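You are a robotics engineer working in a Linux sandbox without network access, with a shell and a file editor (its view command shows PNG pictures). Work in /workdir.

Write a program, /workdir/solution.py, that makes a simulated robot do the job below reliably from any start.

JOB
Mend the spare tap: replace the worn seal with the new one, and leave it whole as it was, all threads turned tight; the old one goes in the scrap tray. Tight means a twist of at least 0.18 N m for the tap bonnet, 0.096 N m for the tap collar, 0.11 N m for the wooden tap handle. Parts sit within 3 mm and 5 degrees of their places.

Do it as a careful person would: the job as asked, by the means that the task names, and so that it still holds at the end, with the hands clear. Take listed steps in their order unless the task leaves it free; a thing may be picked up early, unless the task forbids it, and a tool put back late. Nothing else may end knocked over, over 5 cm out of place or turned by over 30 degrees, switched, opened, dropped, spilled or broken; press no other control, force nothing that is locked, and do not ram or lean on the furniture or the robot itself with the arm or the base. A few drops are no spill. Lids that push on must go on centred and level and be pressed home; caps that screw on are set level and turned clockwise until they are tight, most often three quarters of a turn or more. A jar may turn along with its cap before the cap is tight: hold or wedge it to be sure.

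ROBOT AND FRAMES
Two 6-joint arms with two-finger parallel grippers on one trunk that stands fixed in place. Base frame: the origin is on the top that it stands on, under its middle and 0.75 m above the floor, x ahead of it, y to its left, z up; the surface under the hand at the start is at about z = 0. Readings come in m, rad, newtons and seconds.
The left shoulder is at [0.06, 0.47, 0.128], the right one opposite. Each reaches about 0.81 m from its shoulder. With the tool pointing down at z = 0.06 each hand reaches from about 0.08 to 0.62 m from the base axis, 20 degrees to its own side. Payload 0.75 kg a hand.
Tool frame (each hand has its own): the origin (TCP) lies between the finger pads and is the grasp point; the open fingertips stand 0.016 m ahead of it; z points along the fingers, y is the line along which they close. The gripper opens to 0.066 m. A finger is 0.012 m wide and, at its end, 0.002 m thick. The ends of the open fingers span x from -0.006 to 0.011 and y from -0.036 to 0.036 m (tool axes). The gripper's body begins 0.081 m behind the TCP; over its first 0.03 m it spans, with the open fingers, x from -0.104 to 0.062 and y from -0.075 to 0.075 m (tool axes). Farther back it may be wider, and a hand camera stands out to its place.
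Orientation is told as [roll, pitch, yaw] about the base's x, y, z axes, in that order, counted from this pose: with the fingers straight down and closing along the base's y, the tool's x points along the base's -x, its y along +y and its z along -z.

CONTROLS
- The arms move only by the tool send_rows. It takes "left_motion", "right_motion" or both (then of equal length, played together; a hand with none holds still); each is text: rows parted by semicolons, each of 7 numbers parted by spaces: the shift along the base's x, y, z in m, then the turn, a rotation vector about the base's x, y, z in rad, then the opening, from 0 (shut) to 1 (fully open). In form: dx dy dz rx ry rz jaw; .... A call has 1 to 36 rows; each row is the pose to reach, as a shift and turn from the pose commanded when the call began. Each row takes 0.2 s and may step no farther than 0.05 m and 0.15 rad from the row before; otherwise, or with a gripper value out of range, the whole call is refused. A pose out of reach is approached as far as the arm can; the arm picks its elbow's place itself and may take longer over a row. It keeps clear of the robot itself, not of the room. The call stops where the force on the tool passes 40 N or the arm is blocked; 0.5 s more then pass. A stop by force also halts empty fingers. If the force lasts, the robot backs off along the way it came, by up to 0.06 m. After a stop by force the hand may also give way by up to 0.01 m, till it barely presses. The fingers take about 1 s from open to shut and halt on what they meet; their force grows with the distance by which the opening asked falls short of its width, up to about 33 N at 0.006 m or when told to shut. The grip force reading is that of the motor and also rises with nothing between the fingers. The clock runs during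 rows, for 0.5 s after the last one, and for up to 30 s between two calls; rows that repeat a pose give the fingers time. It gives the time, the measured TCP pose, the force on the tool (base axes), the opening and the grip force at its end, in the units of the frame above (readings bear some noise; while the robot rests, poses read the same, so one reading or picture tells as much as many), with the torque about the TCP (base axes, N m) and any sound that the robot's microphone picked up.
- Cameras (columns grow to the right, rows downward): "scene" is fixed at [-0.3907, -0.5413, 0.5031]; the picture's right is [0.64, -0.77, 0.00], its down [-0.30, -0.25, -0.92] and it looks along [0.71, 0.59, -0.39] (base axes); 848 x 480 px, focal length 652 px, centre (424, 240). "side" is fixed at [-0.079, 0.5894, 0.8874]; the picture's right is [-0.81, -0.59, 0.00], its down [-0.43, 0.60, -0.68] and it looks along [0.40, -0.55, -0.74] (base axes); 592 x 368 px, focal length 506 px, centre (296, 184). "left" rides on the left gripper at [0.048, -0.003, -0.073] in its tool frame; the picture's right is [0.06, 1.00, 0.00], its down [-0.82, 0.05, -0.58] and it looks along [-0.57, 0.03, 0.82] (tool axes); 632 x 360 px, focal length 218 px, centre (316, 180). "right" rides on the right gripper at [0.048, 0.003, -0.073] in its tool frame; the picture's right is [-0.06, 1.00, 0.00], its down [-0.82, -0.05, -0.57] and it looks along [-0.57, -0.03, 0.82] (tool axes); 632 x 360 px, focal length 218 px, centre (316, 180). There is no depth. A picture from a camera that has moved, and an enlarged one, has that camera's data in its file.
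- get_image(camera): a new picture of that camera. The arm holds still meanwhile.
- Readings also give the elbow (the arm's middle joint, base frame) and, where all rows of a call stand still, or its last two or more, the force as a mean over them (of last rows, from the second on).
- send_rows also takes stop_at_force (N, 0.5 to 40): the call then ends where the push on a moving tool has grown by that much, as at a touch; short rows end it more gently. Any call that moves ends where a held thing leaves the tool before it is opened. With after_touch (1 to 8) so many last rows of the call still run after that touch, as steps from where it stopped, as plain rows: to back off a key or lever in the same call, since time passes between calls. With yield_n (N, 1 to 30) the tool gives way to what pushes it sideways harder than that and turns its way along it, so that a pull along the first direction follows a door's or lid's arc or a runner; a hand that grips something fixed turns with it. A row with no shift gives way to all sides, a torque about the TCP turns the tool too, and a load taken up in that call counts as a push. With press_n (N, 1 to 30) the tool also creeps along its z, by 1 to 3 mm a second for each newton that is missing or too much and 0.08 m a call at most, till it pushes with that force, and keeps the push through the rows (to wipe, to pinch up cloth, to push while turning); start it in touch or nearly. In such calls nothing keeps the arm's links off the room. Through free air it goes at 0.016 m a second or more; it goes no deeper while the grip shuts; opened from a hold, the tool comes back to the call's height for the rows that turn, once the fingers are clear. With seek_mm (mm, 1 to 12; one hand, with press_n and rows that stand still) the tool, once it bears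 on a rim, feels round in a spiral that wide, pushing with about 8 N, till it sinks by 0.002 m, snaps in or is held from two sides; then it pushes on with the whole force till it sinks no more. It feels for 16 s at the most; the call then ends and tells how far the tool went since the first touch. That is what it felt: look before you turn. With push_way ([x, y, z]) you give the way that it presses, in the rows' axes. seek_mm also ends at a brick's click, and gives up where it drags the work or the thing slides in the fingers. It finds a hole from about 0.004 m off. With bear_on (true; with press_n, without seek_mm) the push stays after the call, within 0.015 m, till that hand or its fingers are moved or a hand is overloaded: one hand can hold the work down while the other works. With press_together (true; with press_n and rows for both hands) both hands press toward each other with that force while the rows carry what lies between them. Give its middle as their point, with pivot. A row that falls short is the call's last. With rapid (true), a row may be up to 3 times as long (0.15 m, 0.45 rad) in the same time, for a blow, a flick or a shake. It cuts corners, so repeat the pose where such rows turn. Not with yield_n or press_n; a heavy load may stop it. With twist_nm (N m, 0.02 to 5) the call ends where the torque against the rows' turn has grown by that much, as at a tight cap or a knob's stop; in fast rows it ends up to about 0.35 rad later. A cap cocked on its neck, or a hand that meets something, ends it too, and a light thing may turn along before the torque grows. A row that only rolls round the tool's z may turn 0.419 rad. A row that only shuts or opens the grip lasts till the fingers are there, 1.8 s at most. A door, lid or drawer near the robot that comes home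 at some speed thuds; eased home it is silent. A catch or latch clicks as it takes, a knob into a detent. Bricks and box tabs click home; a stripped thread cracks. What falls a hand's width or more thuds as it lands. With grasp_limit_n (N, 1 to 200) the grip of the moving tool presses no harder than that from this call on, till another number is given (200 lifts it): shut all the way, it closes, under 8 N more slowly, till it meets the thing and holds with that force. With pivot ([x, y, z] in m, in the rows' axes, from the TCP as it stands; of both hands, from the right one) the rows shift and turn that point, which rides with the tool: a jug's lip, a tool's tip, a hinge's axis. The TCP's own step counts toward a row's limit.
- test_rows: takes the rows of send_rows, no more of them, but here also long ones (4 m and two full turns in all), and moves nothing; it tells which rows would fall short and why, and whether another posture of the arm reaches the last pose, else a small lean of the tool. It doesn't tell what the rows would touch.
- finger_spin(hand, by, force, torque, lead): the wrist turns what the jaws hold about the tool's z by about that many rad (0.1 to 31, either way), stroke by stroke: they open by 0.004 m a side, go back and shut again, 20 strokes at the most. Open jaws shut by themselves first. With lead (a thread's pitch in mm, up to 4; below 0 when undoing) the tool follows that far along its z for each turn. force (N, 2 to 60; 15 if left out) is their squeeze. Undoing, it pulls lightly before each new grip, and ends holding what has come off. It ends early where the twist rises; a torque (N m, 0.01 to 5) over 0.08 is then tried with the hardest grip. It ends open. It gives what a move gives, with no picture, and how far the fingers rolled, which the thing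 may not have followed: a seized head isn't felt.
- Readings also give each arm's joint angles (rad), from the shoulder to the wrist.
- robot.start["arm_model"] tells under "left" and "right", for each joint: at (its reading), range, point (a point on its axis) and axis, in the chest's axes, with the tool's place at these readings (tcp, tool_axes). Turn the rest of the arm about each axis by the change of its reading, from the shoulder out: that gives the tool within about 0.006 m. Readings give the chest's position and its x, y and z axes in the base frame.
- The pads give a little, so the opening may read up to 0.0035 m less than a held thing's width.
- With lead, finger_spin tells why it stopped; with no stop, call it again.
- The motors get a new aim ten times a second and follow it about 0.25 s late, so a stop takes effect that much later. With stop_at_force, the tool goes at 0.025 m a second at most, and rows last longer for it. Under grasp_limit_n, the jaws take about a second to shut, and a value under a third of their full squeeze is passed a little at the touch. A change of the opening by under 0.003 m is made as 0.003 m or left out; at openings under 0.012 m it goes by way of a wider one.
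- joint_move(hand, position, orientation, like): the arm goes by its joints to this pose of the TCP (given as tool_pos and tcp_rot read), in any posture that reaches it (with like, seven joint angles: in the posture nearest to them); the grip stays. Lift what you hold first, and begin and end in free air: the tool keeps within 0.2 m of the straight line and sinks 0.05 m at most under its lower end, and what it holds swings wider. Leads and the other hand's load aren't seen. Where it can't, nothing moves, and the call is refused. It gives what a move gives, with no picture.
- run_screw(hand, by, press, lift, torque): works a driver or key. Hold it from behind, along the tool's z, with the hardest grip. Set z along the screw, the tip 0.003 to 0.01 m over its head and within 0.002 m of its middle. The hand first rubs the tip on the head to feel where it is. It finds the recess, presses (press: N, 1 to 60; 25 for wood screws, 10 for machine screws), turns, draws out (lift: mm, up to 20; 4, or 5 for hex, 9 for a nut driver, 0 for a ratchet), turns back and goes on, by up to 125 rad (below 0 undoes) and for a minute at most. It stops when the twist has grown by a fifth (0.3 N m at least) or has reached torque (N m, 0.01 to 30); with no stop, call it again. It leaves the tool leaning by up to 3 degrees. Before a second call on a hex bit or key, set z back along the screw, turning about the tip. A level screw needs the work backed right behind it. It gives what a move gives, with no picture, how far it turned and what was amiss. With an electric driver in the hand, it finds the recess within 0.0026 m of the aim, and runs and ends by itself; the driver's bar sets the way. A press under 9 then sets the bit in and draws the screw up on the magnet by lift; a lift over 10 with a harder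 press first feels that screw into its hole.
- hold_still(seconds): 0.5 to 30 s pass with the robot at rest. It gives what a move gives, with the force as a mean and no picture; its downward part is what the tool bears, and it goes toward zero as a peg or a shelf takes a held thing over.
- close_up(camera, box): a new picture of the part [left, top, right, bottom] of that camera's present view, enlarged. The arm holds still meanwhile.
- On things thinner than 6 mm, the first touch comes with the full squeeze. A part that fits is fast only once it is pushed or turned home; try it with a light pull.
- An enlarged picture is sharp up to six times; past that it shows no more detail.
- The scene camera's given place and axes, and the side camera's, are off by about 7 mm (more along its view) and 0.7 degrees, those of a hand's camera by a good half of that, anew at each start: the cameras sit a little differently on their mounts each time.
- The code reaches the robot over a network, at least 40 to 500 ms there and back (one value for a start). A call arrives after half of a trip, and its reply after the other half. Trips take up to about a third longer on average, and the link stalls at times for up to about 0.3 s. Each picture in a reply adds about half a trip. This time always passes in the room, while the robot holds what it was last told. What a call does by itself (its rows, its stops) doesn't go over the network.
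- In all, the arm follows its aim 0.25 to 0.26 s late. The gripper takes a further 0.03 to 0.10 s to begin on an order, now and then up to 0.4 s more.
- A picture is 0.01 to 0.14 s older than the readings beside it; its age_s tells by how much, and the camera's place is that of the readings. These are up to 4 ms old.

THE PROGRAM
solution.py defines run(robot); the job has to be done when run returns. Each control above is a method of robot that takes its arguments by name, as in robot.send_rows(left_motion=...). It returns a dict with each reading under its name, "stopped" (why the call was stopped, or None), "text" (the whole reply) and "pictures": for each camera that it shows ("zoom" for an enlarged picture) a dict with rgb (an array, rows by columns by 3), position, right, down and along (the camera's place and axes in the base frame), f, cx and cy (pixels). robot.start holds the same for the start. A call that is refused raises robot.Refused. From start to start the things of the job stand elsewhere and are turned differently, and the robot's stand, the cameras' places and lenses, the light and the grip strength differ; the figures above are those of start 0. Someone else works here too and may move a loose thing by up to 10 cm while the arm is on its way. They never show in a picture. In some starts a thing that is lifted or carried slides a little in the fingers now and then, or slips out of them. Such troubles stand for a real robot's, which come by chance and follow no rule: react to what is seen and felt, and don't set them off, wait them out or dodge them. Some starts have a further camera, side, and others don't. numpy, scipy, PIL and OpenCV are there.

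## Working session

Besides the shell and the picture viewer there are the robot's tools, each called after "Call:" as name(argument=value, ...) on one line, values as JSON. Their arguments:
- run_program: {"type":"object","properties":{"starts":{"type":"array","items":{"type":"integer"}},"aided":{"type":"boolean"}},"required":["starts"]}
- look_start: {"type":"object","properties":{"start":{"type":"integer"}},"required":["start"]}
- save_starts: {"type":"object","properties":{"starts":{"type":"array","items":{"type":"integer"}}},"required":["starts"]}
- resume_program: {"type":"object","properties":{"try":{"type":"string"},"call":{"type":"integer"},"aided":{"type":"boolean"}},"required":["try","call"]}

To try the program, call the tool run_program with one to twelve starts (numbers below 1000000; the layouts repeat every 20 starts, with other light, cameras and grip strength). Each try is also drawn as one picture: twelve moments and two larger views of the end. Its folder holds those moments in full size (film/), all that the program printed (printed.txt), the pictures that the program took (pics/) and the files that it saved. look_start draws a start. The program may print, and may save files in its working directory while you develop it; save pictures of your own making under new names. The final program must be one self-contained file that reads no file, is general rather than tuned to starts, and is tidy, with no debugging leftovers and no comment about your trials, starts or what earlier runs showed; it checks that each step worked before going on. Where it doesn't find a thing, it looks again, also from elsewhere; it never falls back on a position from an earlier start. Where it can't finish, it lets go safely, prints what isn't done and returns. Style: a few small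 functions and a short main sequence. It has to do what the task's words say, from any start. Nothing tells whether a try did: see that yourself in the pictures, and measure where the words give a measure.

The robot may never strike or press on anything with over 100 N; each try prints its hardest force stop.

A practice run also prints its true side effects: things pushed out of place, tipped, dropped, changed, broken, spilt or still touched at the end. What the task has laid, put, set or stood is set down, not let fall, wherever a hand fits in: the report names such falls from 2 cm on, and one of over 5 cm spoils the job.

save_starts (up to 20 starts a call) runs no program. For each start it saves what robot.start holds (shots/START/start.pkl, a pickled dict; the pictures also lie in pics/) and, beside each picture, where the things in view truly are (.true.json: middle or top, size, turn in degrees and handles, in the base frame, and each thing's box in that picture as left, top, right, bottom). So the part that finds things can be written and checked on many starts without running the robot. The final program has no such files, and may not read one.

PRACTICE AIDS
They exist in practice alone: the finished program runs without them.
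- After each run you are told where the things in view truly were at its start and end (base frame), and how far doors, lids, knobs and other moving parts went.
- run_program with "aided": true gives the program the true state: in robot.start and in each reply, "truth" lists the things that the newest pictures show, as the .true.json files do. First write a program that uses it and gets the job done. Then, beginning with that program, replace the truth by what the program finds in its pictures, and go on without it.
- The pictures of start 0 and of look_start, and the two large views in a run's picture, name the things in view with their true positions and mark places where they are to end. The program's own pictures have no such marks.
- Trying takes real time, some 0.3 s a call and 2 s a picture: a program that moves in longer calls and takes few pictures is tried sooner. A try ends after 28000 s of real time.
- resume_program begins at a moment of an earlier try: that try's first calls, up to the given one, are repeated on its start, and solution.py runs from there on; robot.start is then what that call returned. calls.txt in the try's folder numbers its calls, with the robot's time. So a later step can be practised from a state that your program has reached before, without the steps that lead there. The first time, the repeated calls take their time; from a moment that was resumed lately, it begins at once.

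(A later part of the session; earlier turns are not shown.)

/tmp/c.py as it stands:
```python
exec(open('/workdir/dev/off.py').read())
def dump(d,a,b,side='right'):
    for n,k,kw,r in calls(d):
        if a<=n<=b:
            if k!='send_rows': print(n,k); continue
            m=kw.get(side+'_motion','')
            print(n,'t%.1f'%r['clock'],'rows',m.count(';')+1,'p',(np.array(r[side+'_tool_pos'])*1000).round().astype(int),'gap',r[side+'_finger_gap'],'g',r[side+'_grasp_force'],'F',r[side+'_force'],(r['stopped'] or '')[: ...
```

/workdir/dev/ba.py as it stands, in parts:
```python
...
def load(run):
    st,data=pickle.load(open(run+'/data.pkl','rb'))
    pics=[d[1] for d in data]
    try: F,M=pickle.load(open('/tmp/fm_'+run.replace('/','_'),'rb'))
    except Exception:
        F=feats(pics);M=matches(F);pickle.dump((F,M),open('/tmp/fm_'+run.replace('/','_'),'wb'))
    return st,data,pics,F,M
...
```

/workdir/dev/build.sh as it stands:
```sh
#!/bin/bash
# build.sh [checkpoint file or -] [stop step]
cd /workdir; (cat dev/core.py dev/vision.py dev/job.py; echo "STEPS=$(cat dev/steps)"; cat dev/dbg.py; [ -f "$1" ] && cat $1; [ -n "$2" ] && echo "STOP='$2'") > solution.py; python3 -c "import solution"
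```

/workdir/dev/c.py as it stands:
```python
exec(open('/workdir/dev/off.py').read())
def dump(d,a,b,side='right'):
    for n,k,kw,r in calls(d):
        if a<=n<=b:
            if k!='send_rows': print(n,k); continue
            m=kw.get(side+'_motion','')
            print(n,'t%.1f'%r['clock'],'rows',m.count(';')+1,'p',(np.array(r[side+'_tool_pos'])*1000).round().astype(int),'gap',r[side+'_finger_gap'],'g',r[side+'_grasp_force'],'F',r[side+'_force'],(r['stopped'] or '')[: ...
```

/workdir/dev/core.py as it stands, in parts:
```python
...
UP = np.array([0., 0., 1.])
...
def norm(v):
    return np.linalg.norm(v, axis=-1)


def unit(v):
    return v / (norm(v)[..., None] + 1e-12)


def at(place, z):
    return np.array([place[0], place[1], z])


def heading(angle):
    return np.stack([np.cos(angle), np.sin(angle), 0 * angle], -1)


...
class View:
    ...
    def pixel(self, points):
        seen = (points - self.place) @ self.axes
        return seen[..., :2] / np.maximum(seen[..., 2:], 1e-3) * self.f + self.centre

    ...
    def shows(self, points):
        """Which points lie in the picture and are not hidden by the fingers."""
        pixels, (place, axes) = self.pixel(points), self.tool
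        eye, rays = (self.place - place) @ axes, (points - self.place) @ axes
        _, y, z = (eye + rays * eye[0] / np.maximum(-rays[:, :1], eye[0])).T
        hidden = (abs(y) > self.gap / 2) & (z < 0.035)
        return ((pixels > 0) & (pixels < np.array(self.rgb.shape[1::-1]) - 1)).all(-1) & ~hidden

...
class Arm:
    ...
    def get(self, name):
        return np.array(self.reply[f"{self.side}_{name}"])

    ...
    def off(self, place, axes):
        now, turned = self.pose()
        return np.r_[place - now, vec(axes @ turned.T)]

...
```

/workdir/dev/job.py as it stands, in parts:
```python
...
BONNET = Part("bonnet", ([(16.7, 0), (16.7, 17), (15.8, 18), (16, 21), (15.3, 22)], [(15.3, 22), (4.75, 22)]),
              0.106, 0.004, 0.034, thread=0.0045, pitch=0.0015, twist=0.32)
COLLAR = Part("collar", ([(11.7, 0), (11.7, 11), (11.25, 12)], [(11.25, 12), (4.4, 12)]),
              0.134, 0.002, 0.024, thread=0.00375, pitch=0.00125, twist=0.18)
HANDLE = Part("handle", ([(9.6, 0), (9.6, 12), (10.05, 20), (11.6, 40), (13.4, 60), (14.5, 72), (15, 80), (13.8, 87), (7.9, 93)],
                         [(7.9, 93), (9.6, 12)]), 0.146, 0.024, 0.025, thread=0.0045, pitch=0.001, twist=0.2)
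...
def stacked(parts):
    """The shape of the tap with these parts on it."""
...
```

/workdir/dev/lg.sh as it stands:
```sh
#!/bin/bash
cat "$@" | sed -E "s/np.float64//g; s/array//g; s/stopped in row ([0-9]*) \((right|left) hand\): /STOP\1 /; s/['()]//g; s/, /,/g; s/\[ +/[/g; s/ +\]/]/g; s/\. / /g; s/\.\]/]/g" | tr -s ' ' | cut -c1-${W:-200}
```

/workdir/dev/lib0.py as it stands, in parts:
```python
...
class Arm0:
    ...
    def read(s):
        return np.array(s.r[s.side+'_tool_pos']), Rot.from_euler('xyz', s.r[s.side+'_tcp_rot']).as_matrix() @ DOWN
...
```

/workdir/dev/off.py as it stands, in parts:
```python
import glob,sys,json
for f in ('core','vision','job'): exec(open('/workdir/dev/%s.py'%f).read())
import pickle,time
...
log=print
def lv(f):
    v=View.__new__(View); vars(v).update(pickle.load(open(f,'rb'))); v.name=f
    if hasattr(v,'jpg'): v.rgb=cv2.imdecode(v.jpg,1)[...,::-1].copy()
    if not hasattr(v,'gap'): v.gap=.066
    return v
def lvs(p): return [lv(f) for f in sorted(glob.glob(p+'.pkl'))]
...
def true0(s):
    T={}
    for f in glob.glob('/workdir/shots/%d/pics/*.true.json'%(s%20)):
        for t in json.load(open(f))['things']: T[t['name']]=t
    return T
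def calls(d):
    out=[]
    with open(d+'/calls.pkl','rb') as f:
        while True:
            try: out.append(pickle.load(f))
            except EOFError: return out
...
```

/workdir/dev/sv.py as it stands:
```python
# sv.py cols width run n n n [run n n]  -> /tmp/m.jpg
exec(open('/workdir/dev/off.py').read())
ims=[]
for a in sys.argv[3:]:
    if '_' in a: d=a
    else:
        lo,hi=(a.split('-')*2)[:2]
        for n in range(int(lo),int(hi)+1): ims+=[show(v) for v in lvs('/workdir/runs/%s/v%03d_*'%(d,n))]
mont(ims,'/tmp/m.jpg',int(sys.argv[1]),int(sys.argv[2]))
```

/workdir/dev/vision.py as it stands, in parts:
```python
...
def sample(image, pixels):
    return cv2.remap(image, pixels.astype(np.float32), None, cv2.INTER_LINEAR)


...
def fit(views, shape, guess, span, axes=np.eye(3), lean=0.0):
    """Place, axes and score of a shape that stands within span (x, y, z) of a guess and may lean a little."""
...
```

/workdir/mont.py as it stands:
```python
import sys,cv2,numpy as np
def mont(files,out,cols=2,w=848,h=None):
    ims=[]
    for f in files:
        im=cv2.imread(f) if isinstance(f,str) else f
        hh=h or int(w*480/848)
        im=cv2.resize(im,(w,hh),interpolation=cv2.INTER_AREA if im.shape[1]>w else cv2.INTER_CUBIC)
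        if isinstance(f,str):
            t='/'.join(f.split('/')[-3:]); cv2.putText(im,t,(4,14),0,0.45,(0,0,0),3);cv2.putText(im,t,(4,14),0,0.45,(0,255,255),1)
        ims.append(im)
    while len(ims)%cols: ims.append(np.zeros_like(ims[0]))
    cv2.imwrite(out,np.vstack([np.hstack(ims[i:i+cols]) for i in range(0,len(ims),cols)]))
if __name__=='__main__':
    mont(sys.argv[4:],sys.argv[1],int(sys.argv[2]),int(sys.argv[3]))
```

View /tmp/m.jpg

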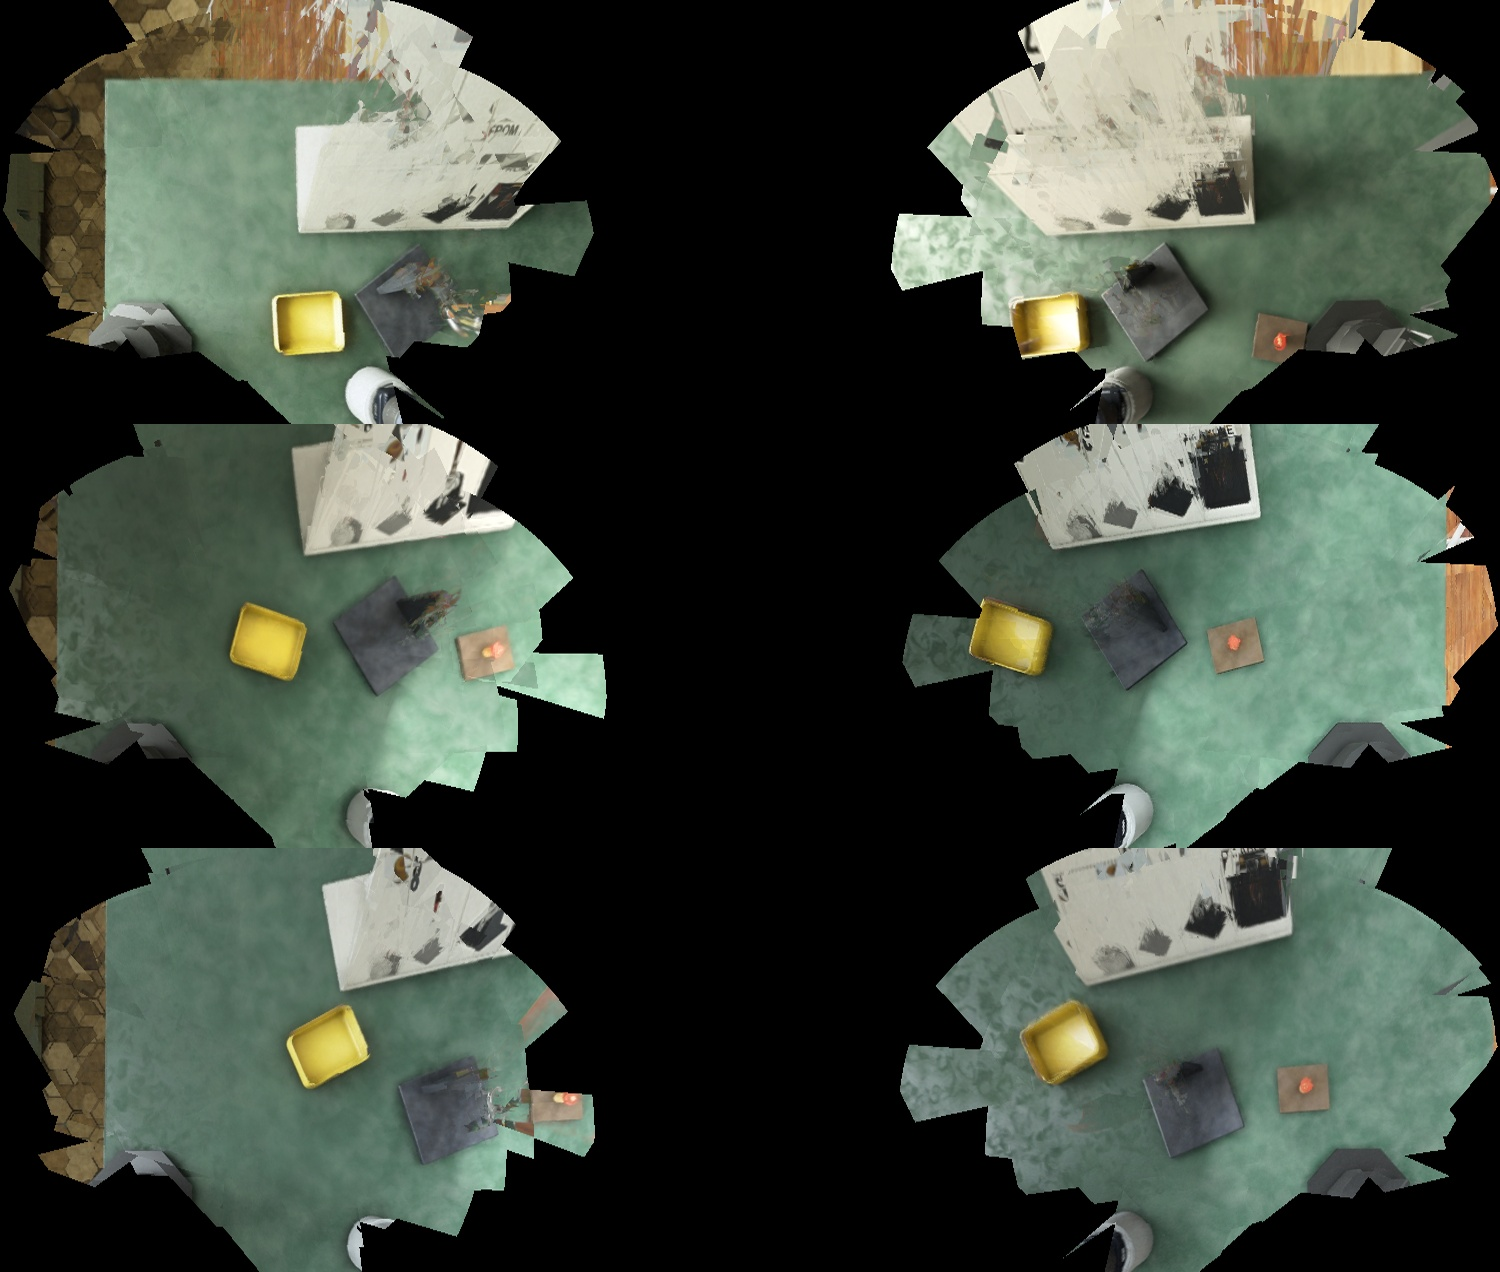

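```bash
cd /workdir; cat > dev/maps.py <<'E'


CELL = 0.002
GROUND = np.stack(np.meshgrid(np.arange(-0.05, 0.7, CELL), np.arange(-0.75, 0.75, CELL), indexing="ij"), -1)


def ground_map(views, z):
    """A picture from straight above of what lies at height z: the median of all views, black where unseen."""
    points, layers = np.dstack([GROUND, np.full(GROUND.shape[:2], z)]), []
    for view in views:
        rays = points - view.place
        seen = view.shows(points) & (norm(rays[..., :2]) < -1.4 * rays[..., 2])
        layers.append(np.where(seen[..., None], sample(view.rgb, view.pixel(points)), np.uint16(999)))
    layers = np.sort(layers, 0)
    count = (layers < 999).sum(0)
    return np.take_along_axis(layers, count[None] // 2, 0)[0].astype(np.float32) * (count > 1)


def blurred(image, size):
    return cv2.GaussianBlur(image.astype(np.float32), (0, 0), size / CELL)


def peaks(score, count, apart):
    """The places of the highest values of a map, some way apart."""
    places = []
    for _ in range(count):
        places.append(at(GROUND.reshape(-1, 2)[score.argmax()], 0))
        score = np.where(away(places[-1]) > apart, score, -np.inf)
    return places


def away(place):
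    return norm(GROUND - place[:2])


def tint(colours):
    logs = np.log(colours + 10.0)
    return logs - logs.mean(-1, keepdims=True)


def like(colours, reference):
    """Where colours have the hue of a reference tint, and a good part of its strength."""
    tints = tint(colours)
    return (tints @ unit(reference) > 0.4 * norm(reference)) & (unit(tints) @ unit(reference) > 0.75)


def table_tint(ground):
    return np.median(tint(ground[ground.any(2)]), 0)


def clearance(ground):
    """How far it is from each place to anything that is not bare table."""
    bare = blurred(like(ground, table_tint(ground)), 0.003) > 0.5
    return cv2.distanceTransform(bare.astype(np.uint8), cv2.DIST_L2, 5) * CELL


def find_tap(arm, views, shape):
    """The tap's outline, looked for over the dark patches that may be its stand."""
    ground = ground_map(views, 0.008)
    bare = like(ground, table_tint(ground))
    dark = ground.any(2) & ~bare & (ground.max(2) < 1.1 * np.median(ground[bare].max(1))) & (away(arm.shoulder) > 0.13)
    found = [fit(views, shape, guess, [0.04, 0.04, 0.005]) for guess in peaks(blurred(dark, 0.045), 3, 0.06)]
    return max(found, key=lambda result: result[2])


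def yellow(colours):
    red, green, blue = np.moveaxis(colours, -1, 0)
    return (green > 1.45 * blue + 10) & (green > 0.72 * red) & (red > 0.9 * green)


def find_tray(views):
    mask = cv2.morphologyEx(yellow(ground_map(views, 0.02)).astype(np.uint8), cv2.MORPH_OPEN, np.ones((2, 2)))
    patches = cv2.findContours(cv2.dilate(mask, np.ones((3, 3))), cv2.RETR_EXTERNAL, cv2.CHAIN_APPROX_SIMPLE)[0]
    for (column, row), size, _ in map(cv2.minAreaRect, sorted(patches, key=cv2.contourArea, reverse=True)):
        print('    tray', np.sort(size) * CELL)
        if np.allclose(np.sort(size) * CELL, [0.105, 0.135], atol=0.025):
            return at(GROUND[round(row), round(column)], 0.004)


def find_red(views):
    red = ground_map(views, 0.03) @ [1, -1.3, 0]
    return peaks(blurred(red.clip(0), 0.005) - blurred(red.clip(0), 0.025), 3, 0.03)
E
sed -i 's/_, y, z = (eye + rays \* eye\[0\] \/ np.maximum(-rays\[:, :1\], eye\[0\])).T/_, y, z = np.moveaxis(eye + rays * eye[0] \/ np.maximum(-rays[..., :1], eye[0]), -1, 0)/' dev/core.py; grep -n "moveaxis" dev/core.py
sed -i "s/for f in ('core','vision','job')/for f in ('core','vision','maps','job')/" dev/off.py; sed -i 's#dev/vision.py dev/job.py#dev/vision.py dev/maps.py dev/job.py#' dev/build.sh
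cat > /tmp/a.py <<'E'
exec(open('/workdir/dev/off.py').read())
from types import SimpleNamespace as N
ims=[]
for s in (0,1,2,3,4,5,7,11,12,14,18,19):
    V=lvs('runs/014_start%d/v0[012]*'%s); T=true0(s); L,R=V[:14],V[14:28]
    t=time.time(); tap=at(T['spare tap stand']['centre'],0); sh=stacked([BONNET,COLLAR,HANDLE])
    p,_,sc=find_tap(N(shoulder=np.array([.06,-.47,0])),R,sh); t1=time.time()-t
    q,_,sc2=fit(L,sh,p,[.03,.03,.01])
    tr=find_tray(L); rd=find_red(R)
    print(s,'tapR',((p-tap)*1000).round(),'%.2f %.0fs'%(sc,t1),'tapL',((q-tap)*1000).round(),'%.2f'%sc2,'tray',None if tr is None else ((tr-T['tap scrap']['top'])*1000).round()[:2],'seal',((rd[0]-T['new seal']['centre'])*1000).round()[:2],flush=True)
    g=ground_map(R,.004); c=clearance(g); im=g.copy(); im[c==0]=im[c==0]*.5+[128,0,0]; im[abs(c-.06)<.002]=255
    ims.append(np.ascontiguousarray(im[::-1,::-1,::-1][:,200:].astype(np.uint8)))
mont(ims,'/tmp/m.jpg',4,400)
E
python3 /tmp/a.py
```

```text
81:        _, y, z = np.moveaxis(eye + rays * eye[0] / np.maximum(-rays[..., :1], eye[0]), -1, 0)
    tray [0.1107 0.1398]
0 tapR [-2.  2.  1.] 0.29 10s tapL [ 4.  2. -0.] 0.29 tray [4. 6.] seal [-5.  5.]
    tray [0.1121 0.1345]
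1 tapR [ 2.  0. -1.] 0.28 10s tapL [-7. -5. -1.] 0.29 tray [-2. -7.] seal [-4.  4.]
    tray [0.1131 0.1302]
2 tapR [ 453. -312.   -2.] 0.08 10s tapL [ 430. -316.    1.] 0.07 tray [-4. -2.] seal [-10.   2.]
    tray [0.112  0.1437]
3 tapR [-0. -0.  0.] 0.28 11s tapL [16. -4. -2.] 0.21 tray [19. -1.] seal [0. 6.]
    tray [0.152 0.384]
    tray [0.1404 0.3442]
    tray [0.1102 0.1416]
4 tapR [-3.  4. -0.] 0.26 11s tapL [-3. -4. -2.] 0.22 tray [ 1. -9.] seal [7. 4.]
    tray [0.111  0.1376]
5 tapR [10. -3.  4.] 0.26 10s tapL [6. 2. 0.] 0.20 tray [7. 3.] seal [ 7. -2.]
    tray [0.1106 0.1354]
7 tapR [-1.  3. -1.] 0.22 12s tapL [-4. -6. -3.] 0.24 tray [-1. -6.] seal [0. 8.]
    tray [0.1679 0.4088]
    tray [0.1082 0.1186]
11 tapR [ 3. -2.  1.] 0.29 11s tapL [-2. -8. -4.] 0.07 tray [-2.  9.] seal [-3.  0.]
    tray [0.1116 0.1462]
12 tapR [541. -25. -16.] 0.09 11s tapL [ 821.   24. -101.] 0.06 tray [-7. -4.] seal [ 1. -1.]
    tray [0.116  0.1438]
14 tapR [9. 0. 0.] 0.44 11s tapL [-0. -7. -2.] 0.37 tray [ 6. -4.] seal [ 4. -3.]
    tray [0.1143 0.1486]
18 tapR [2. 2. 3.] 0.31 11s tapL [-9. -7.  0.] 0.35 tray [-3. -6.] seal [-1.  6.]
    tray [0.1126 0.1415]
19 tapR [ 245. -105.  -14.] 0.18 11s tapL [165. -18. -84.] 0.17 tray [ 2. -3.] seal [-1.  0.]
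```

View /tmp/m.jpg

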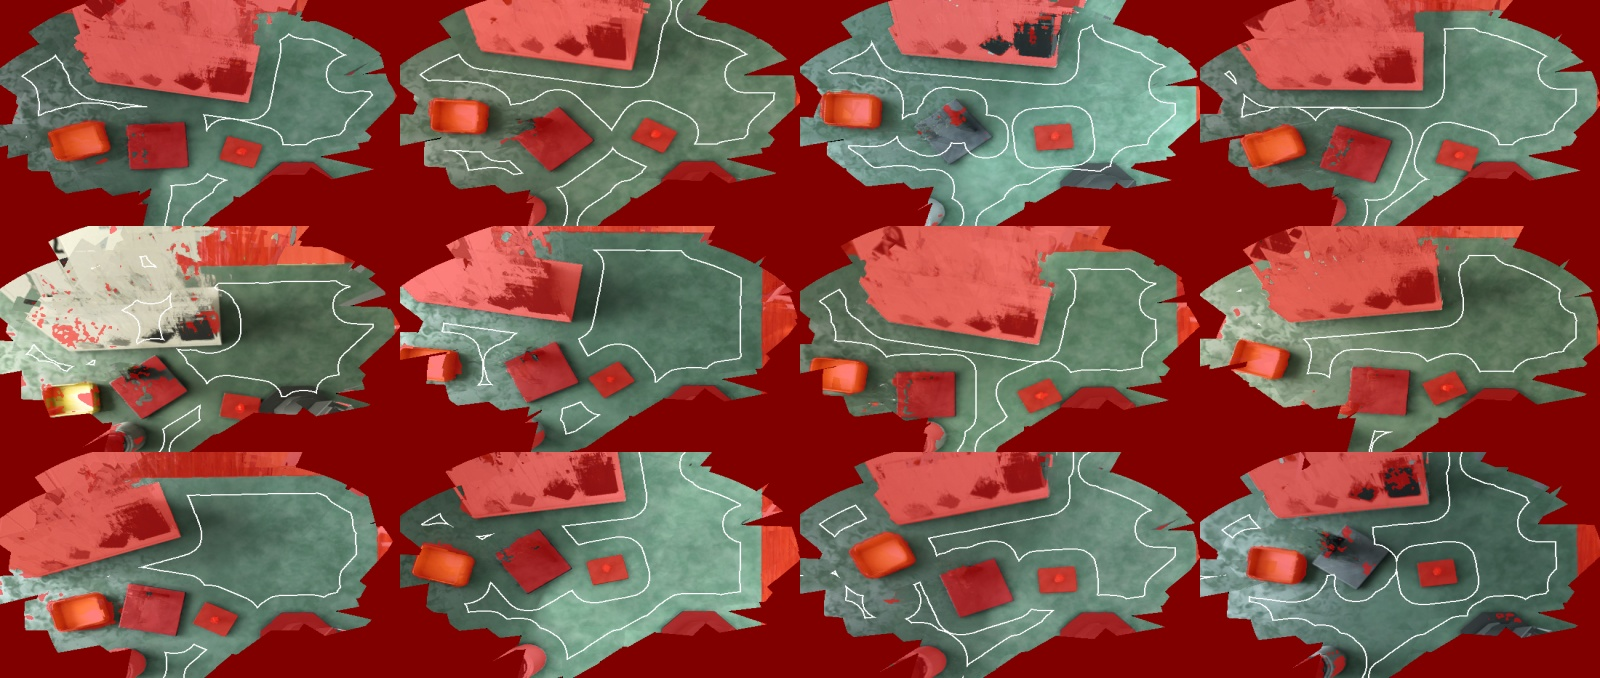

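```bash
cd /workdir; cat > /tmp/a.py <<'E'
exec(open('/workdir/dev/off.py').read())
B=np.array([[-1,2,-1],[-1,0,1]])/np.array([[6**.5],[2**.5]])
for s in (0,1,2,3,4,5,7,11,12,14,18,19):
    V=lvs('runs/014_start%d/v0[012]*'%s); T=true0(s); L,R=V[:14],V[14:28]
    g=ground_map(R,.006); np.save('/tmp/g%d.npy'%s,g.astype(np.uint8)); np.save('/tmp/gl%d.npy'%s,ground_map(L,.02).astype(np.uint8))
    near=(away(np.array([.3,-.45]))<.15)&g.any(2)
    t0=np.median(tint(g[near]),0); out='%2d table %s p5/95 %s'%(s,(B@t0).round(2),np.percentile((tint(g[(away(np.array([.35,-.5]))<.1)&g.any(2)])-t0)@B.T,[2,98],axis=0).round(2).T.tolist())
    for n,r in (('spare tap stand',.06),('seal board',.035),('spare tap leaflet',.07)):
        c=g[(away(np.array(T[n]['centre']))<r)&g.any(2)]
        if len(c): out+=' %s %s v%.2f'%(n.split()[-1],(B@(np.median(tint(c),0)-t0)).round(2),np.median(c[:,1])/np.median(g[near][:,1]))
    print(out)
E
python3 /tmp/a.py
```

```text
 0 table [0.17 0.1 ] p5/95 [[-0.03, 0.04], [-0.03, 0.02]] stand [-0.17 -0.03] v0.55 board [-0.14 -0.34] v0.80 leaflet [-0.15 -0.13] v1.52
 1 table [0.17 0.  ] p5/95 [[-0.03, 0.04], [-0.02, 0.02]] stand [-0.16 -0.02] v0.53 board [-0.15 -0.31] v0.80 leaflet [-0.14 -0.09] v1.67
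 2 table [0.17 0.15] p5/95 [[-0.02, 0.03], [-0.02, 0.03]] stand [-0.14 -0.01] v0.61 board [-0.13 -0.29] v0.82 leaflet [-0.13 -0.12] v1.28
 3 table [0.16 0.08] p5/95 [[-0.03, 0.03], [-0.03, 0.03]] stand [-0.15 -0.04] v0.59 board [-0.13 -0.32] v0.83 leaflet [-0.14 -0.12] v1.38
 4 table [ 0.18 -0.01] p5/95 [[-0.03, 0.03], [-0.02, 0.01]] stand [-0.15 -0.02] v0.94 board [-0.14 -0.27] v0.89 leaflet [-0.14 -0.08] v2.07
 5 table [0.19 0.09] p5/95 [[-0.02, 0.04], [-0.02, 0.02]] stand [-0.15 -0.02] v0.93 board [-0.14 -0.29] v0.75 leaflet [-0.16 -0.1 ] v1.93
 7 table [0.19 0.04] p5/95 [[-0.03, 0.04], [-0.02, 0.03]] stand [-0.16 -0.03] v0.63 board [-0.14 -0.34] v0.82 leaflet [-0.15 -0.11] v1.53
11 table [ 0.18 -0.01] p5/95 [[-0.03, 0.03], [-0.02, 0.02]] stand [-0.16 -0.01] v0.88 board [-0.15 -0.29] v0.76 leaflet [-0.13 -0.11] v1.60
12 table [0.17 0.1 ] p5/95 [[-0.03, 0.04], [-0.02, 0.02]] stand [-0.15 -0.03] v0.92 board [-0.14 -0.28] v0.77 leaflet [-0.12 -0.15] v1.45
14 table [0.16 0.09] p5/95 [[-0.03, 0.03], [-0.02, 0.02]] stand [-0.14 -0.  ] v0.41 board [-0.13 -0.32] v0.75 leaflet [-0.13 -0.11] v1.13
18 table [0.14 0.09] p5/95 [[-0.03, 0.04], [-0.02, 0.03]] stand [-0.15 -0.01] v0.53 board [-0.13 -0.31] v0.84 leaflet [-0.12 -0.13] v1.35
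19 table [0.17 0.13] p5/95 [[-0.02, 0.03], [-0.02, 0.02]] stand [-0.15 -0.02] v0.70 board [-0.14 -0.28] v0.80 leaflet [-0.13 -0.13] v1.83
```

```bash
cd /workdir; cat > /tmp/a.py <<'E'
exec(open('/workdir/dev/off.py').read())
for run in ('023_start14','023_start4','023_start7','023_start11','023_start18'):
    B=lvs('runs/%s/v*take_off_bonnet'%run); H=lvs('runs/%s/v*take_off_handle'%run); C=lvs('runs/%s/v*take_off_collar'%run)
    print(run,'tap z from handle %.1f collar %.1f bonnet %.1f'%(H[3].fit[2]*1000-146,C[3].fit[2]*1000-134,B[3].fit[2]*1000-106))
    for step,st,part in (('take_off_washer',[WORN,WASHER],WASHER),('take_off_seal',[WORN],WORN)):
        V=lvs('runs/%s/v*%s'%(run,step))
        for v in V:
            g=v.guess-part.seat*UP
            p,_,sc=fit([v],stacked(st),g,[.024,.024,.008]); p,_,sc=fit([v],stacked(st),p,[.004,.004,.004])
            print('  ',v.name[-24:-4],'stacked',(p*1000).round(1),'%.2f'%sc,' ring',((v.fit-part.seat*UP)*1000).round(1),'%.2f'%v.score)
E
python3 /tmp/a.py
```

```text
023_start14 tap z from handle 0.5 collar 1.0 bonnet 1.0
   v033_take_off_washer stacked [332.7 -19.    3.7] 0.60  ring [332.9 -19.    3.2] 0.54
   v034_take_off_washer stacked [333.1 -19.    2.6] 0.55  ring [334.  -18.8   0.9] 0.44
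   v035_take_off_washer stacked [333.9 -19.5   3. ] 0.57  ring [334.  -18.8   0.9] 0.44
   v036_take_off_washer stacked [333.6 -19.4   2. ] 0.59  ring [334.  -18.8   0.9] 0.58
023_start4 tap z from handle -3.0 collar -2.5 bonnet -2.8
   v034_take_off_washer stacked [161.9 -62.4  -0.4] 0.62  ring [162.  -62.4  -0.7] 0.63
   v035_take_off_washer stacked [162.  -62.3  -0.6] 0.56  ring [162.8 -62.   -2.4] 0.54
   v036_take_off_washer stacked [162.8 -62.4  -1.2] 0.58  ring [162.8 -62.   -2.4] 0.54
   v037_take_off_washer stacked [162.9 -62.4  -1.7] 0.57  ring [162.9 -62.1  -2.4] 0.53
   4/v040_take_off_seal stacked [164.  -66.    2.6] 0.43  ring [151.  -77.2 -17.9] 0.22
023_start7 tap z from handle -3.6 collar -3.6 bonnet -3.6
   v034_take_off_washer stacked [138.9   0.3  -0.2] 0.57  ring [138.9   0.3  -0.8] 0.48
   v035_take_off_washer stacked [139.6   0.6  -2. ] 0.51  ring [140.3   1.   -3.3] 0.47
   v036_take_off_washer stacked [140.3   0.5  -1.6] 0.61  ring [140.3   1.   -3.3] 0.47
   v037_take_off_washer stacked [140.3   0.5  -2.4] 0.55  ring [140.4   1.1  -3.3] 0.47
   7/v040_take_off_seal stacked [138.9  -4.   -1.2] 0.58  ring [138.6  -4.4  -2.3] 0.52
   7/v041_take_off_seal stacked [138.6  -4.3  -2.1] 0.51  ring [138.1  -5.   -4.2] 0.45
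   7/v042_take_off_seal stacked [138.   -4.7  -3.3] 0.52  ring [138.1  -5.   -4.2] 0.45
   7/v043_take_off_seal stacked [138.   -4.9  -4.1] 0.50  ring [138.   -4.9  -4.2] 0.58
023_start11 tap z from handle -0.3 collar 0.3 bonnet -0.5
   v034_take_off_washer stacked [ 150.7 -145.6    2.2] 0.59  ring [ 151.3 -145.4    0.9] 0.57
   v035_take_off_washer stacked [ 151.1 -145.5    1.2] 0.51  ring [ 151.2 -145.5    0.9] 0.52
   v036_take_off_washer stacked [ 151.3 -145.6    1.6] 0.58  ring [ 151.2 -145.5    0.9] 0.52
   v037_take_off_washer stacked [ 151.3 -145.6    1.1] 0.58  ring [ 151.3 -145.6    0.9] 0.52
   1/v040_take_off_seal stacked [ 149.5 -139.     4.5] 0.50  ring [ 148.3 -143.6  -15.4] 0.30
023_start18 tap z from handle 1.7 collar 2.0 bonnet 1.7
   v037_take_off_washer stacked [ 244.5 -140.9    3.5] 0.58  ring [ 244.4 -141.1    3.7] 0.56
   v038_take_off_washer stacked [ 244.9 -140.9    2.8] 0.50  ring [ 245.  -141.     2.5] 0.50
   v039_take_off_washer stacked [ 245.1 -141.     2.3] 0.54  ring [ 245.  -141.     2.5] 0.50
   v040_take_off_washer stacked [ 245.5 -140.5    0.7] 0.48  ring [ 244.8 -141.1    2.5] 0.46
   8/v043_take_off_seal stacked [ 236.2 -144.7    2.4] 0.43  ring [ 235.  -148.7   -1.1] 0.52
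   8/v044_take_off_seal stacked [ 235.9 -146.1    1.4] 0.39  ring [ 235.3 -148.5   -1.1] 0.43
   8/v045_take_off_seal stacked [ 234.7 -146.3    1.2] 0.41  ring [ 235.3 -148.5   -1.1] 0.43
   8/v046_take_off_seal stacked [ 235.9 -150.5   -2.2] 0.48  ring [ 235.1 -148.2   -1.1] 0.34
```

```bash
cd /workdir; python3 dev/sv.py 3 520 023_start18 43 45-46 023_start7 40 42-43
```

```text
(no output)
```

View /tmp/m.jpg

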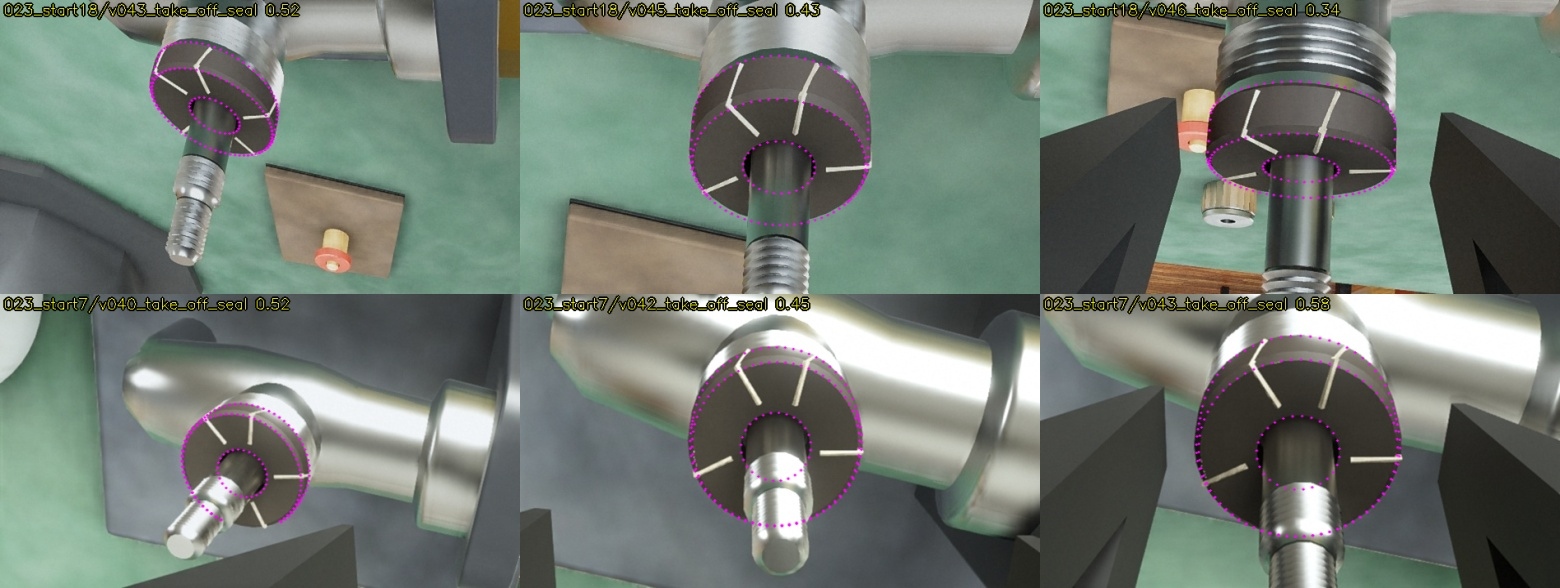

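```bash
cd /workdir; for s in 14 19 4 7 18 11; do echo "## $s"; grep -h -E "^==|in hand|seated" runs/023_start$s/log.txt | sed -E 's/ call.*//; s/== //; s/  in hand//' | dev/lg.sh | tr '\n' ' ' | sed -E 's/take_off_[a-z]* //g; s/fetch_[a-z]* //g'; echo; done; for s in 7 18; do grep -h -E "turned|tighten|pull|over|slid " runs/023_start$s/log.txt | tail -19 | W=100 dev/lg.sh; done
```

```text
## 14
survey park_handle  [4.3 0 40.7] park_collar  [2.3 -0.6 17.4] park_bonnet  [1.7 -0.7 20.2] 
## 19
survey park_handle  [1.2 0.6 41.1] park_collar  [1.8 -0.3 16.9] 
## 4
survey park_handle  [0.7 0.6 40.3] park_collar  [2.5 -0.3 17.7] park_bonnet  [2.4 -0.1 19.1] park_washer  [3.6 0.2 17.6] 
## 7
survey park_handle  [1.3 0.3 40.5] park_collar  [1.9 0 19] park_bonnet  [2.4 -0.3 19.7] park_washer  [2.6 0.3 17.2] scrap put_on_seal  [1.9 -0.1 18.9]  [2.1 -0.3 18.7]  [2.2 -0.3 18.3]  seated [0.5 0.6 0] put_on_washer  [1.1 -0.1 18.3]  [1.3 -0 18.2]  [1.5 0.2 17.7]  seated [-0.6 -0.8 0] put_on_bonnet  [2.2 0.5 21.1]  [-0.1 -0.1 23.1]  [1.7 -0 21.8]  seated [-0.3 0.1 -0.1] 
## 18
survey park_handle  [3.5 -0.6 39.5] park_collar  [1.8 -0.4 17.4] park_bonnet  [2.5 -0.4 19.9] park_washer  [2.5 0.8 19.2] scrap put_on_seal  [2.3 -0.8 18.3]  [2.5 -0.8 18.2]  [2.9 -0.4 17.1]  seated [-0.4 -0.6 0] put_on_washer  [1.3 -0.3 17.9]  [1.4 -0.4 17.7]  [0.9 -0.1 19.1]  seated [3 0.3 0] put_on_bonnet  [1.4 -0.5 19.4]  [1.2 -0.3 19.8]  [1.8 -0.2 19]  seated [-0.6 0.2 -0.3] put_on_collar 
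## 11
survey park_handle  [2.6 0.1 40.4] park_collar  [3 -0.2 16.7] park_bonnet  [3.5 -0.3 19] park_washer  [3.1 0.8 19.5] 
 over #582 p [138.7 1.4 172.9] tilt [0 0.6] gap 0.0316 F [0 0.3 -1.1] T 0.01 q6 -2.489 lead [-1 -2 3
 spy v076 over stand [142,-1,76] -90.0/0 bonnet [141,-1,166] -30.0/4
 slid True
 turned #604 p [141.3 -0.2 126.8] tilt [0.3 -0.1] gap 0.0316 F [0.3 1.9 10.8] T 0.04 q6 2.482 lead [
 pull #605 p [141.3 -0.1 126.9] tilt [0.2 -0.3] gap 0.0316 F [0.6 0 -4.1] T 0.03 q6 2.489 lead [0 5 
 turned #613 p [142.3 -0.9 124.1] tilt [0.3 0.1] gap 0.0316 F [-0.8 -1.5 6.8] T 0.05 q6 2.485 lead [
 turned #627 p [140.6 4.6 123.9] tilt [0.5 0.4] gap 0.0316 F [0 -6.2 7.6] T 0.01 q6 -0.248 lead [0 8
 turned #628 p [143.5 -0.1 123.1] tilt [0.4 -0.5] gap 0.0316 F [-0.7 1.2 9.3] T 0.04 q6 1.984 lead [
 turned #629 p [142.2 -1 122.8] tilt [0.2 -0.8] gap 0.0316 F [0.1 -0.3 2.9] T 0.05 q6 2.505 lead [0 
 turned #638 p [140.5 3.6 122.4] tilt [0.4 1] gap 0.0316 F [-2.5 -9.5 3.8] T 0.03 q6 -0.255 lead [0 
 turned #639 p [143 2.2 121.8] tilt [0.5 0.4] gap 0.0316 F [-0.8 -1.9 -0.1] T -0.07 q6 1.21 lead [0 
 tighten #640 p [143 2.2 121.8] tilt [0.5 0.4] gap 0.0316 F [0.3 0.5 -0.1] T 0.1 q6 1.21 lead [0 0 0
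 tighten #641 p [143 2.1 121.8] tilt [0.4 0.5] gap 0.0316 F [-0.1 -0.1 0.7] T 0.15 q6 1.222 lead [0 
 tighten #642 p [143 2.1 121.8] tilt [0.4 0.5] gap 0.0316 F [0.3 -0.9 0.6] T 0.22 q6 1.244 lead [0 0
 tighten #643 p [143 2 121.8] tilt [0.4 0.5] gap 0.0316 F [-1.2 -0.9 0.3] T 0.23 q6 1.267 lead [0 0 
 tighten #644 p [143 2 121.8] tilt [0.4 0.5] gap 0.0316 F [-0.2 -0.4 2] T 0.24 q6 1.286 lead [0 0 -1
 tighten #645 p [143 2 121.8] tilt [0.5 0.4] gap 0.0316 F [0 -0.8 0.7] T 0.29 q6 1.307 lead [0 0 -1]
 tighten #646 p [143 1.9 121.7] tilt [0.4 0.4] gap 0.0316 F [0.3 2.6 6.2] T 0.35 q6 1.326 lead [0 1 
 tighten #647 p [143 1.9 121.8] tilt [0.5 0.5] gap 0.0316 F [0.3 -3.8 -0.6] T 0.43 q6 1.349 lead [0 
 over #548 p [244.6 -141.3 174.2] tilt [0 0.2] gap 0.0212 F [0.4 -0.5 -1] T -0.01 q6 -2.505 lead [4 
 spy v067 over stand [243,-142,76] -69.0/0 washer [243,-142,158] 59.0/1
 slid True
 over #606 p [245 -141.1 175.5] tilt [0.2 0.4] gap 0.0328 F [1.4 3.5 0.4] T 0.01 q6 -2.482 lead [-2 
 spy v079 over stand [243,-142,76] -69.0/0 bonnet [244,-142,165] 173.0/1
 slid True
 turned #629 p [246.7 -141.7 129.5] tilt [-0.3 -0.4] gap 0.0317 F [-1 1.6 5.3] T 0.06 q6 2.48 lead [
 pull #630 p [246.7 -141.7 129.5] tilt [-0.3 -0.4] gap 0.0317 F [3.3 4.7 -9.8] T 0.07 q6 2.482 lead 
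 turned #640 p [246.9 -144.1 128.9] tilt [0.2 0.1] gap 0.0317 F [-3.5 -4.1 7.7] T 0.08 q6 2.478 lead
 turned #652 p [247.1 -138.8 129.3] tilt [0 -0.2] gap 0.0317 F [-2.8 -4.3 9.1] T 0.05 q6 -0.239 lead
 turned #653 p [247.7 -142 128.2] tilt [-0.1 -0.3] gap 0.0317 F [-2.7 -4 5.8] T 0.06 q6 1.998 lead [
 turned #654 p [246.7 -142.2 128.2] tilt [-0.2 -0.5] gap 0.0317 F [-2.4 -2.5 8.2] T 0.0 q6 2.499 lea
 turned #662 p [247.4 -137.8 127.3] tilt [0.6 0.8] gap 0.0317 F [-3 -4.3 7.1] T 0.09 q6 -0.251 lead 
 turned #663 p [249.4 -141 126.4] tilt [0.2 0.4] gap 0.0317 F [0.2 1.9 0.2] T -0.23 q6 1.169 lead [0
 tighten #664 p [249.4 -141.1 126.4] tilt [0.2 0.4] gap 0.0317 F [1.4 1.3 1] T 0.01 q6 1.168 lead [0
 tighten #665 p [249.4 -141.1 126.4] tilt [0.2 0.4] gap 0.0317 F [0.7 0.1 0.6] T 0.21 q6 1.168 lead 
 tighten #666 p [249.4 -141.1 126.4] tilt [0.2 0.4] gap 0.0317 F [-0.8 0.1 1.8] T 0.25 q6 1.187 lead
 tighten #667 p [249.4 -141.1 126.4] tilt [0.2 0.4] gap 0.0317 F [0.1 -0.4 1.2] T 0.29 q6 1.201 lead
 tighten #668 p [249.4 -141.2 126.4] tilt [0.3 0.4] gap 0.0317 F [-0.6 -2.4 1.2] T 0.38 q6 1.223 lea
```

```bash
cd /workdir; cat > /tmp/a.py <<'E'
exec(open('/tmp/c.py').read())
import re,collections
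S=collections.Counter(); X=collections.Counter()
for d in glob.glob('runs/*/calls.pkl'):
    for n,k,kw,r in calls(d[:-10]):
        if r.get('stopped'): S[re.sub(r'[-\d.]+','#',r['stopped'])[:230]]+=1
        for l in r.get('text','').split('\n'):
            if not l.startswith(('left_','right_','chest','clock','stopped')): X[re.sub(r'[-\d.]+','#',l)[:150]]+=1
for k,v in S.items(): print(v,k)
for k,v in X.most_common(25): print(v,k)
# ring colours
for f in sorted(glob.glob('runs/0[12][3789]_start*/v*seal.pkl')+glob.glob('runs/0[12][3789]_start*/v*washer.pkl'))[::4]:
    v=lv(f)
    if hasattr(v,'fit') and len(v.shape[0])==3 and v.score>.35:
        c=np.median(sample(v.rgb,v.pixel(v.fit+.006*UP+.008*heading(np.arange(24)/24*6.28))[None])[0],0)
        print(f[5:-4].replace('_start','_').replace('take_off','off'),c.astype(int),end='; ')
E
python3 /tmp/a.py
```

```text
33 stopped in row # (right hand): the force on the tool changed by as much as was asked; the commanded pose now lies on the row's line, as far along as the tool got
5 stopped in row # (right hand): the held thing left the tool; the commanded pose is now the measured one
1 stopped in row # (right hand): the arm was blocked (hand on something outside); the commanded pose is now the measured one
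4 stopped in row # (left hand): the force on the tool changed by as much as was asked; the commanded pose now lies on the row's line, as far along as the tool got
6 stopped in row # (right hand): the torque grew by the amount asked; the commanded pose is now the measured one
6254 right joints allow a turn about the tool's z of: [#, #]
780 # times; it has an f, cx and cy of its own
708 taken
598 left joints allow a turn about the tool's z of: [#, #]
383 stops so far: #
8 left hand out of reach, approached as far as the arm can: row # (row #: joint # at its end (# is at the shoulder); short by # m and # rad)
6 right hand out of reach, approached as far as the arm can: row # (row #: the arm is stretched; short by # m and # rad)
5 right hand out of reach, approached as far as the arm can: row # (row #: joint # at its end (# is at the shoulder); short by # m and # rad)
3 heard: thud
1 heard: thud, thud
017_0/v032_off_washer [214 215 212]; 018_0/v012_off_washer [238 239 236]; 018_0/v016_park_washer [215 217 213]; 018_0/v020_off_seal [90 87 76]; 018_0/v024_fetch_seal [226 116  89]; 018_0/v028_put_on_seal [159  49  32]; 018_0/v034_fetch_washer [247 245 246]; 018_0/v043_put_on_washer [157 160 153]; 019_0/v003_put_on_washer [185 187 182]; 023_11/v034_off_washer [253 251 240]; 023_11/v038_park_washer [233 231 219]; 023_14/v034_off_washer [230 236 232]; 023_18/v038_off_washer [209 212 210]; 023_18/v042_park_washer [220 224 223]; 023_18/v050_fetch_seal [224  81  57]; 023_18/v054_put_on_seal [138  41  28]; 023_18/v060_fetch_washer [242 245 245]; 023_4/v037_off_washer [235 233 226]; 023_7/v034_off_washer [250 251 239]; 023_7/v038_park_washer [224 225 211]; 023_7/v042_off_seal [75 71 61]; 023_7/v046_fetch_seal [234 127  97]; 023_7/v050_put_on_seal [189  60  38]; 023_7/v056_fetch_washer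 [245 244 239]; 023_7/v065_put_on_washer [208 208 190]; 
```

```bash
cd /workdir; cat > /tmp/a.py <<'E'
exec(open('/tmp/c.py').read())
for d in sorted(glob.glob('runs/02*/calls.pkl')):
    for n,k,kw,r in calls(d[:-10]):
        for l in r.get('text','').split('\n'):
            if 'out of reach' in l: s=l.split()[0]; print(d[5:-10],n,s,l[52:150],r[s+'_tool_pos'],r[s+'_joint angles'])
import pickle
m=pickle.load(open('shots/0/start.pkl','rb'))['arm_model']['right']; print(m['range'])
E
python3 /tmp/a.py | cut -c1-260 | tail -14
```

```text
023_start18 1 left  can: row 1 (row 1: joint 5 at its end (1 is at the shoulder); short by 0.023 m and 0.0 rad) [0.2859, 0.0334, 0.2798] [1.093, 0.703, 0.0, 0.3, 0.002, 2.142, 1.086]
023_start4 1 left  can: row 1 (row 1: joint 5 at its end (1 is at the shoulder); short by 0.02 m and 0.0 rad) [0.286, 0.0379, 0.2861] [1.089, 0.709, 0.0, 0.264, 0.0, 2.173, 1.086]
023_start7 3 right m can: row 2 (row 2: joint 5 at its end (1 is at the shoulder); short by 0.03 m and 0.0 rad) [0.2838, -0.0496, 0.3061] [1.08, 0.677, 0.0, 0.244, 0.002, 2.204, 1.077]
[[-3.05433, 3.05433], [-1.81514, 1.22173], [0.0, 0.0], [0.03491, 3.10669], [-3.05433, 3.05433], [-1.8326, 2.19911], [-3.05433, 3.05433]]
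```

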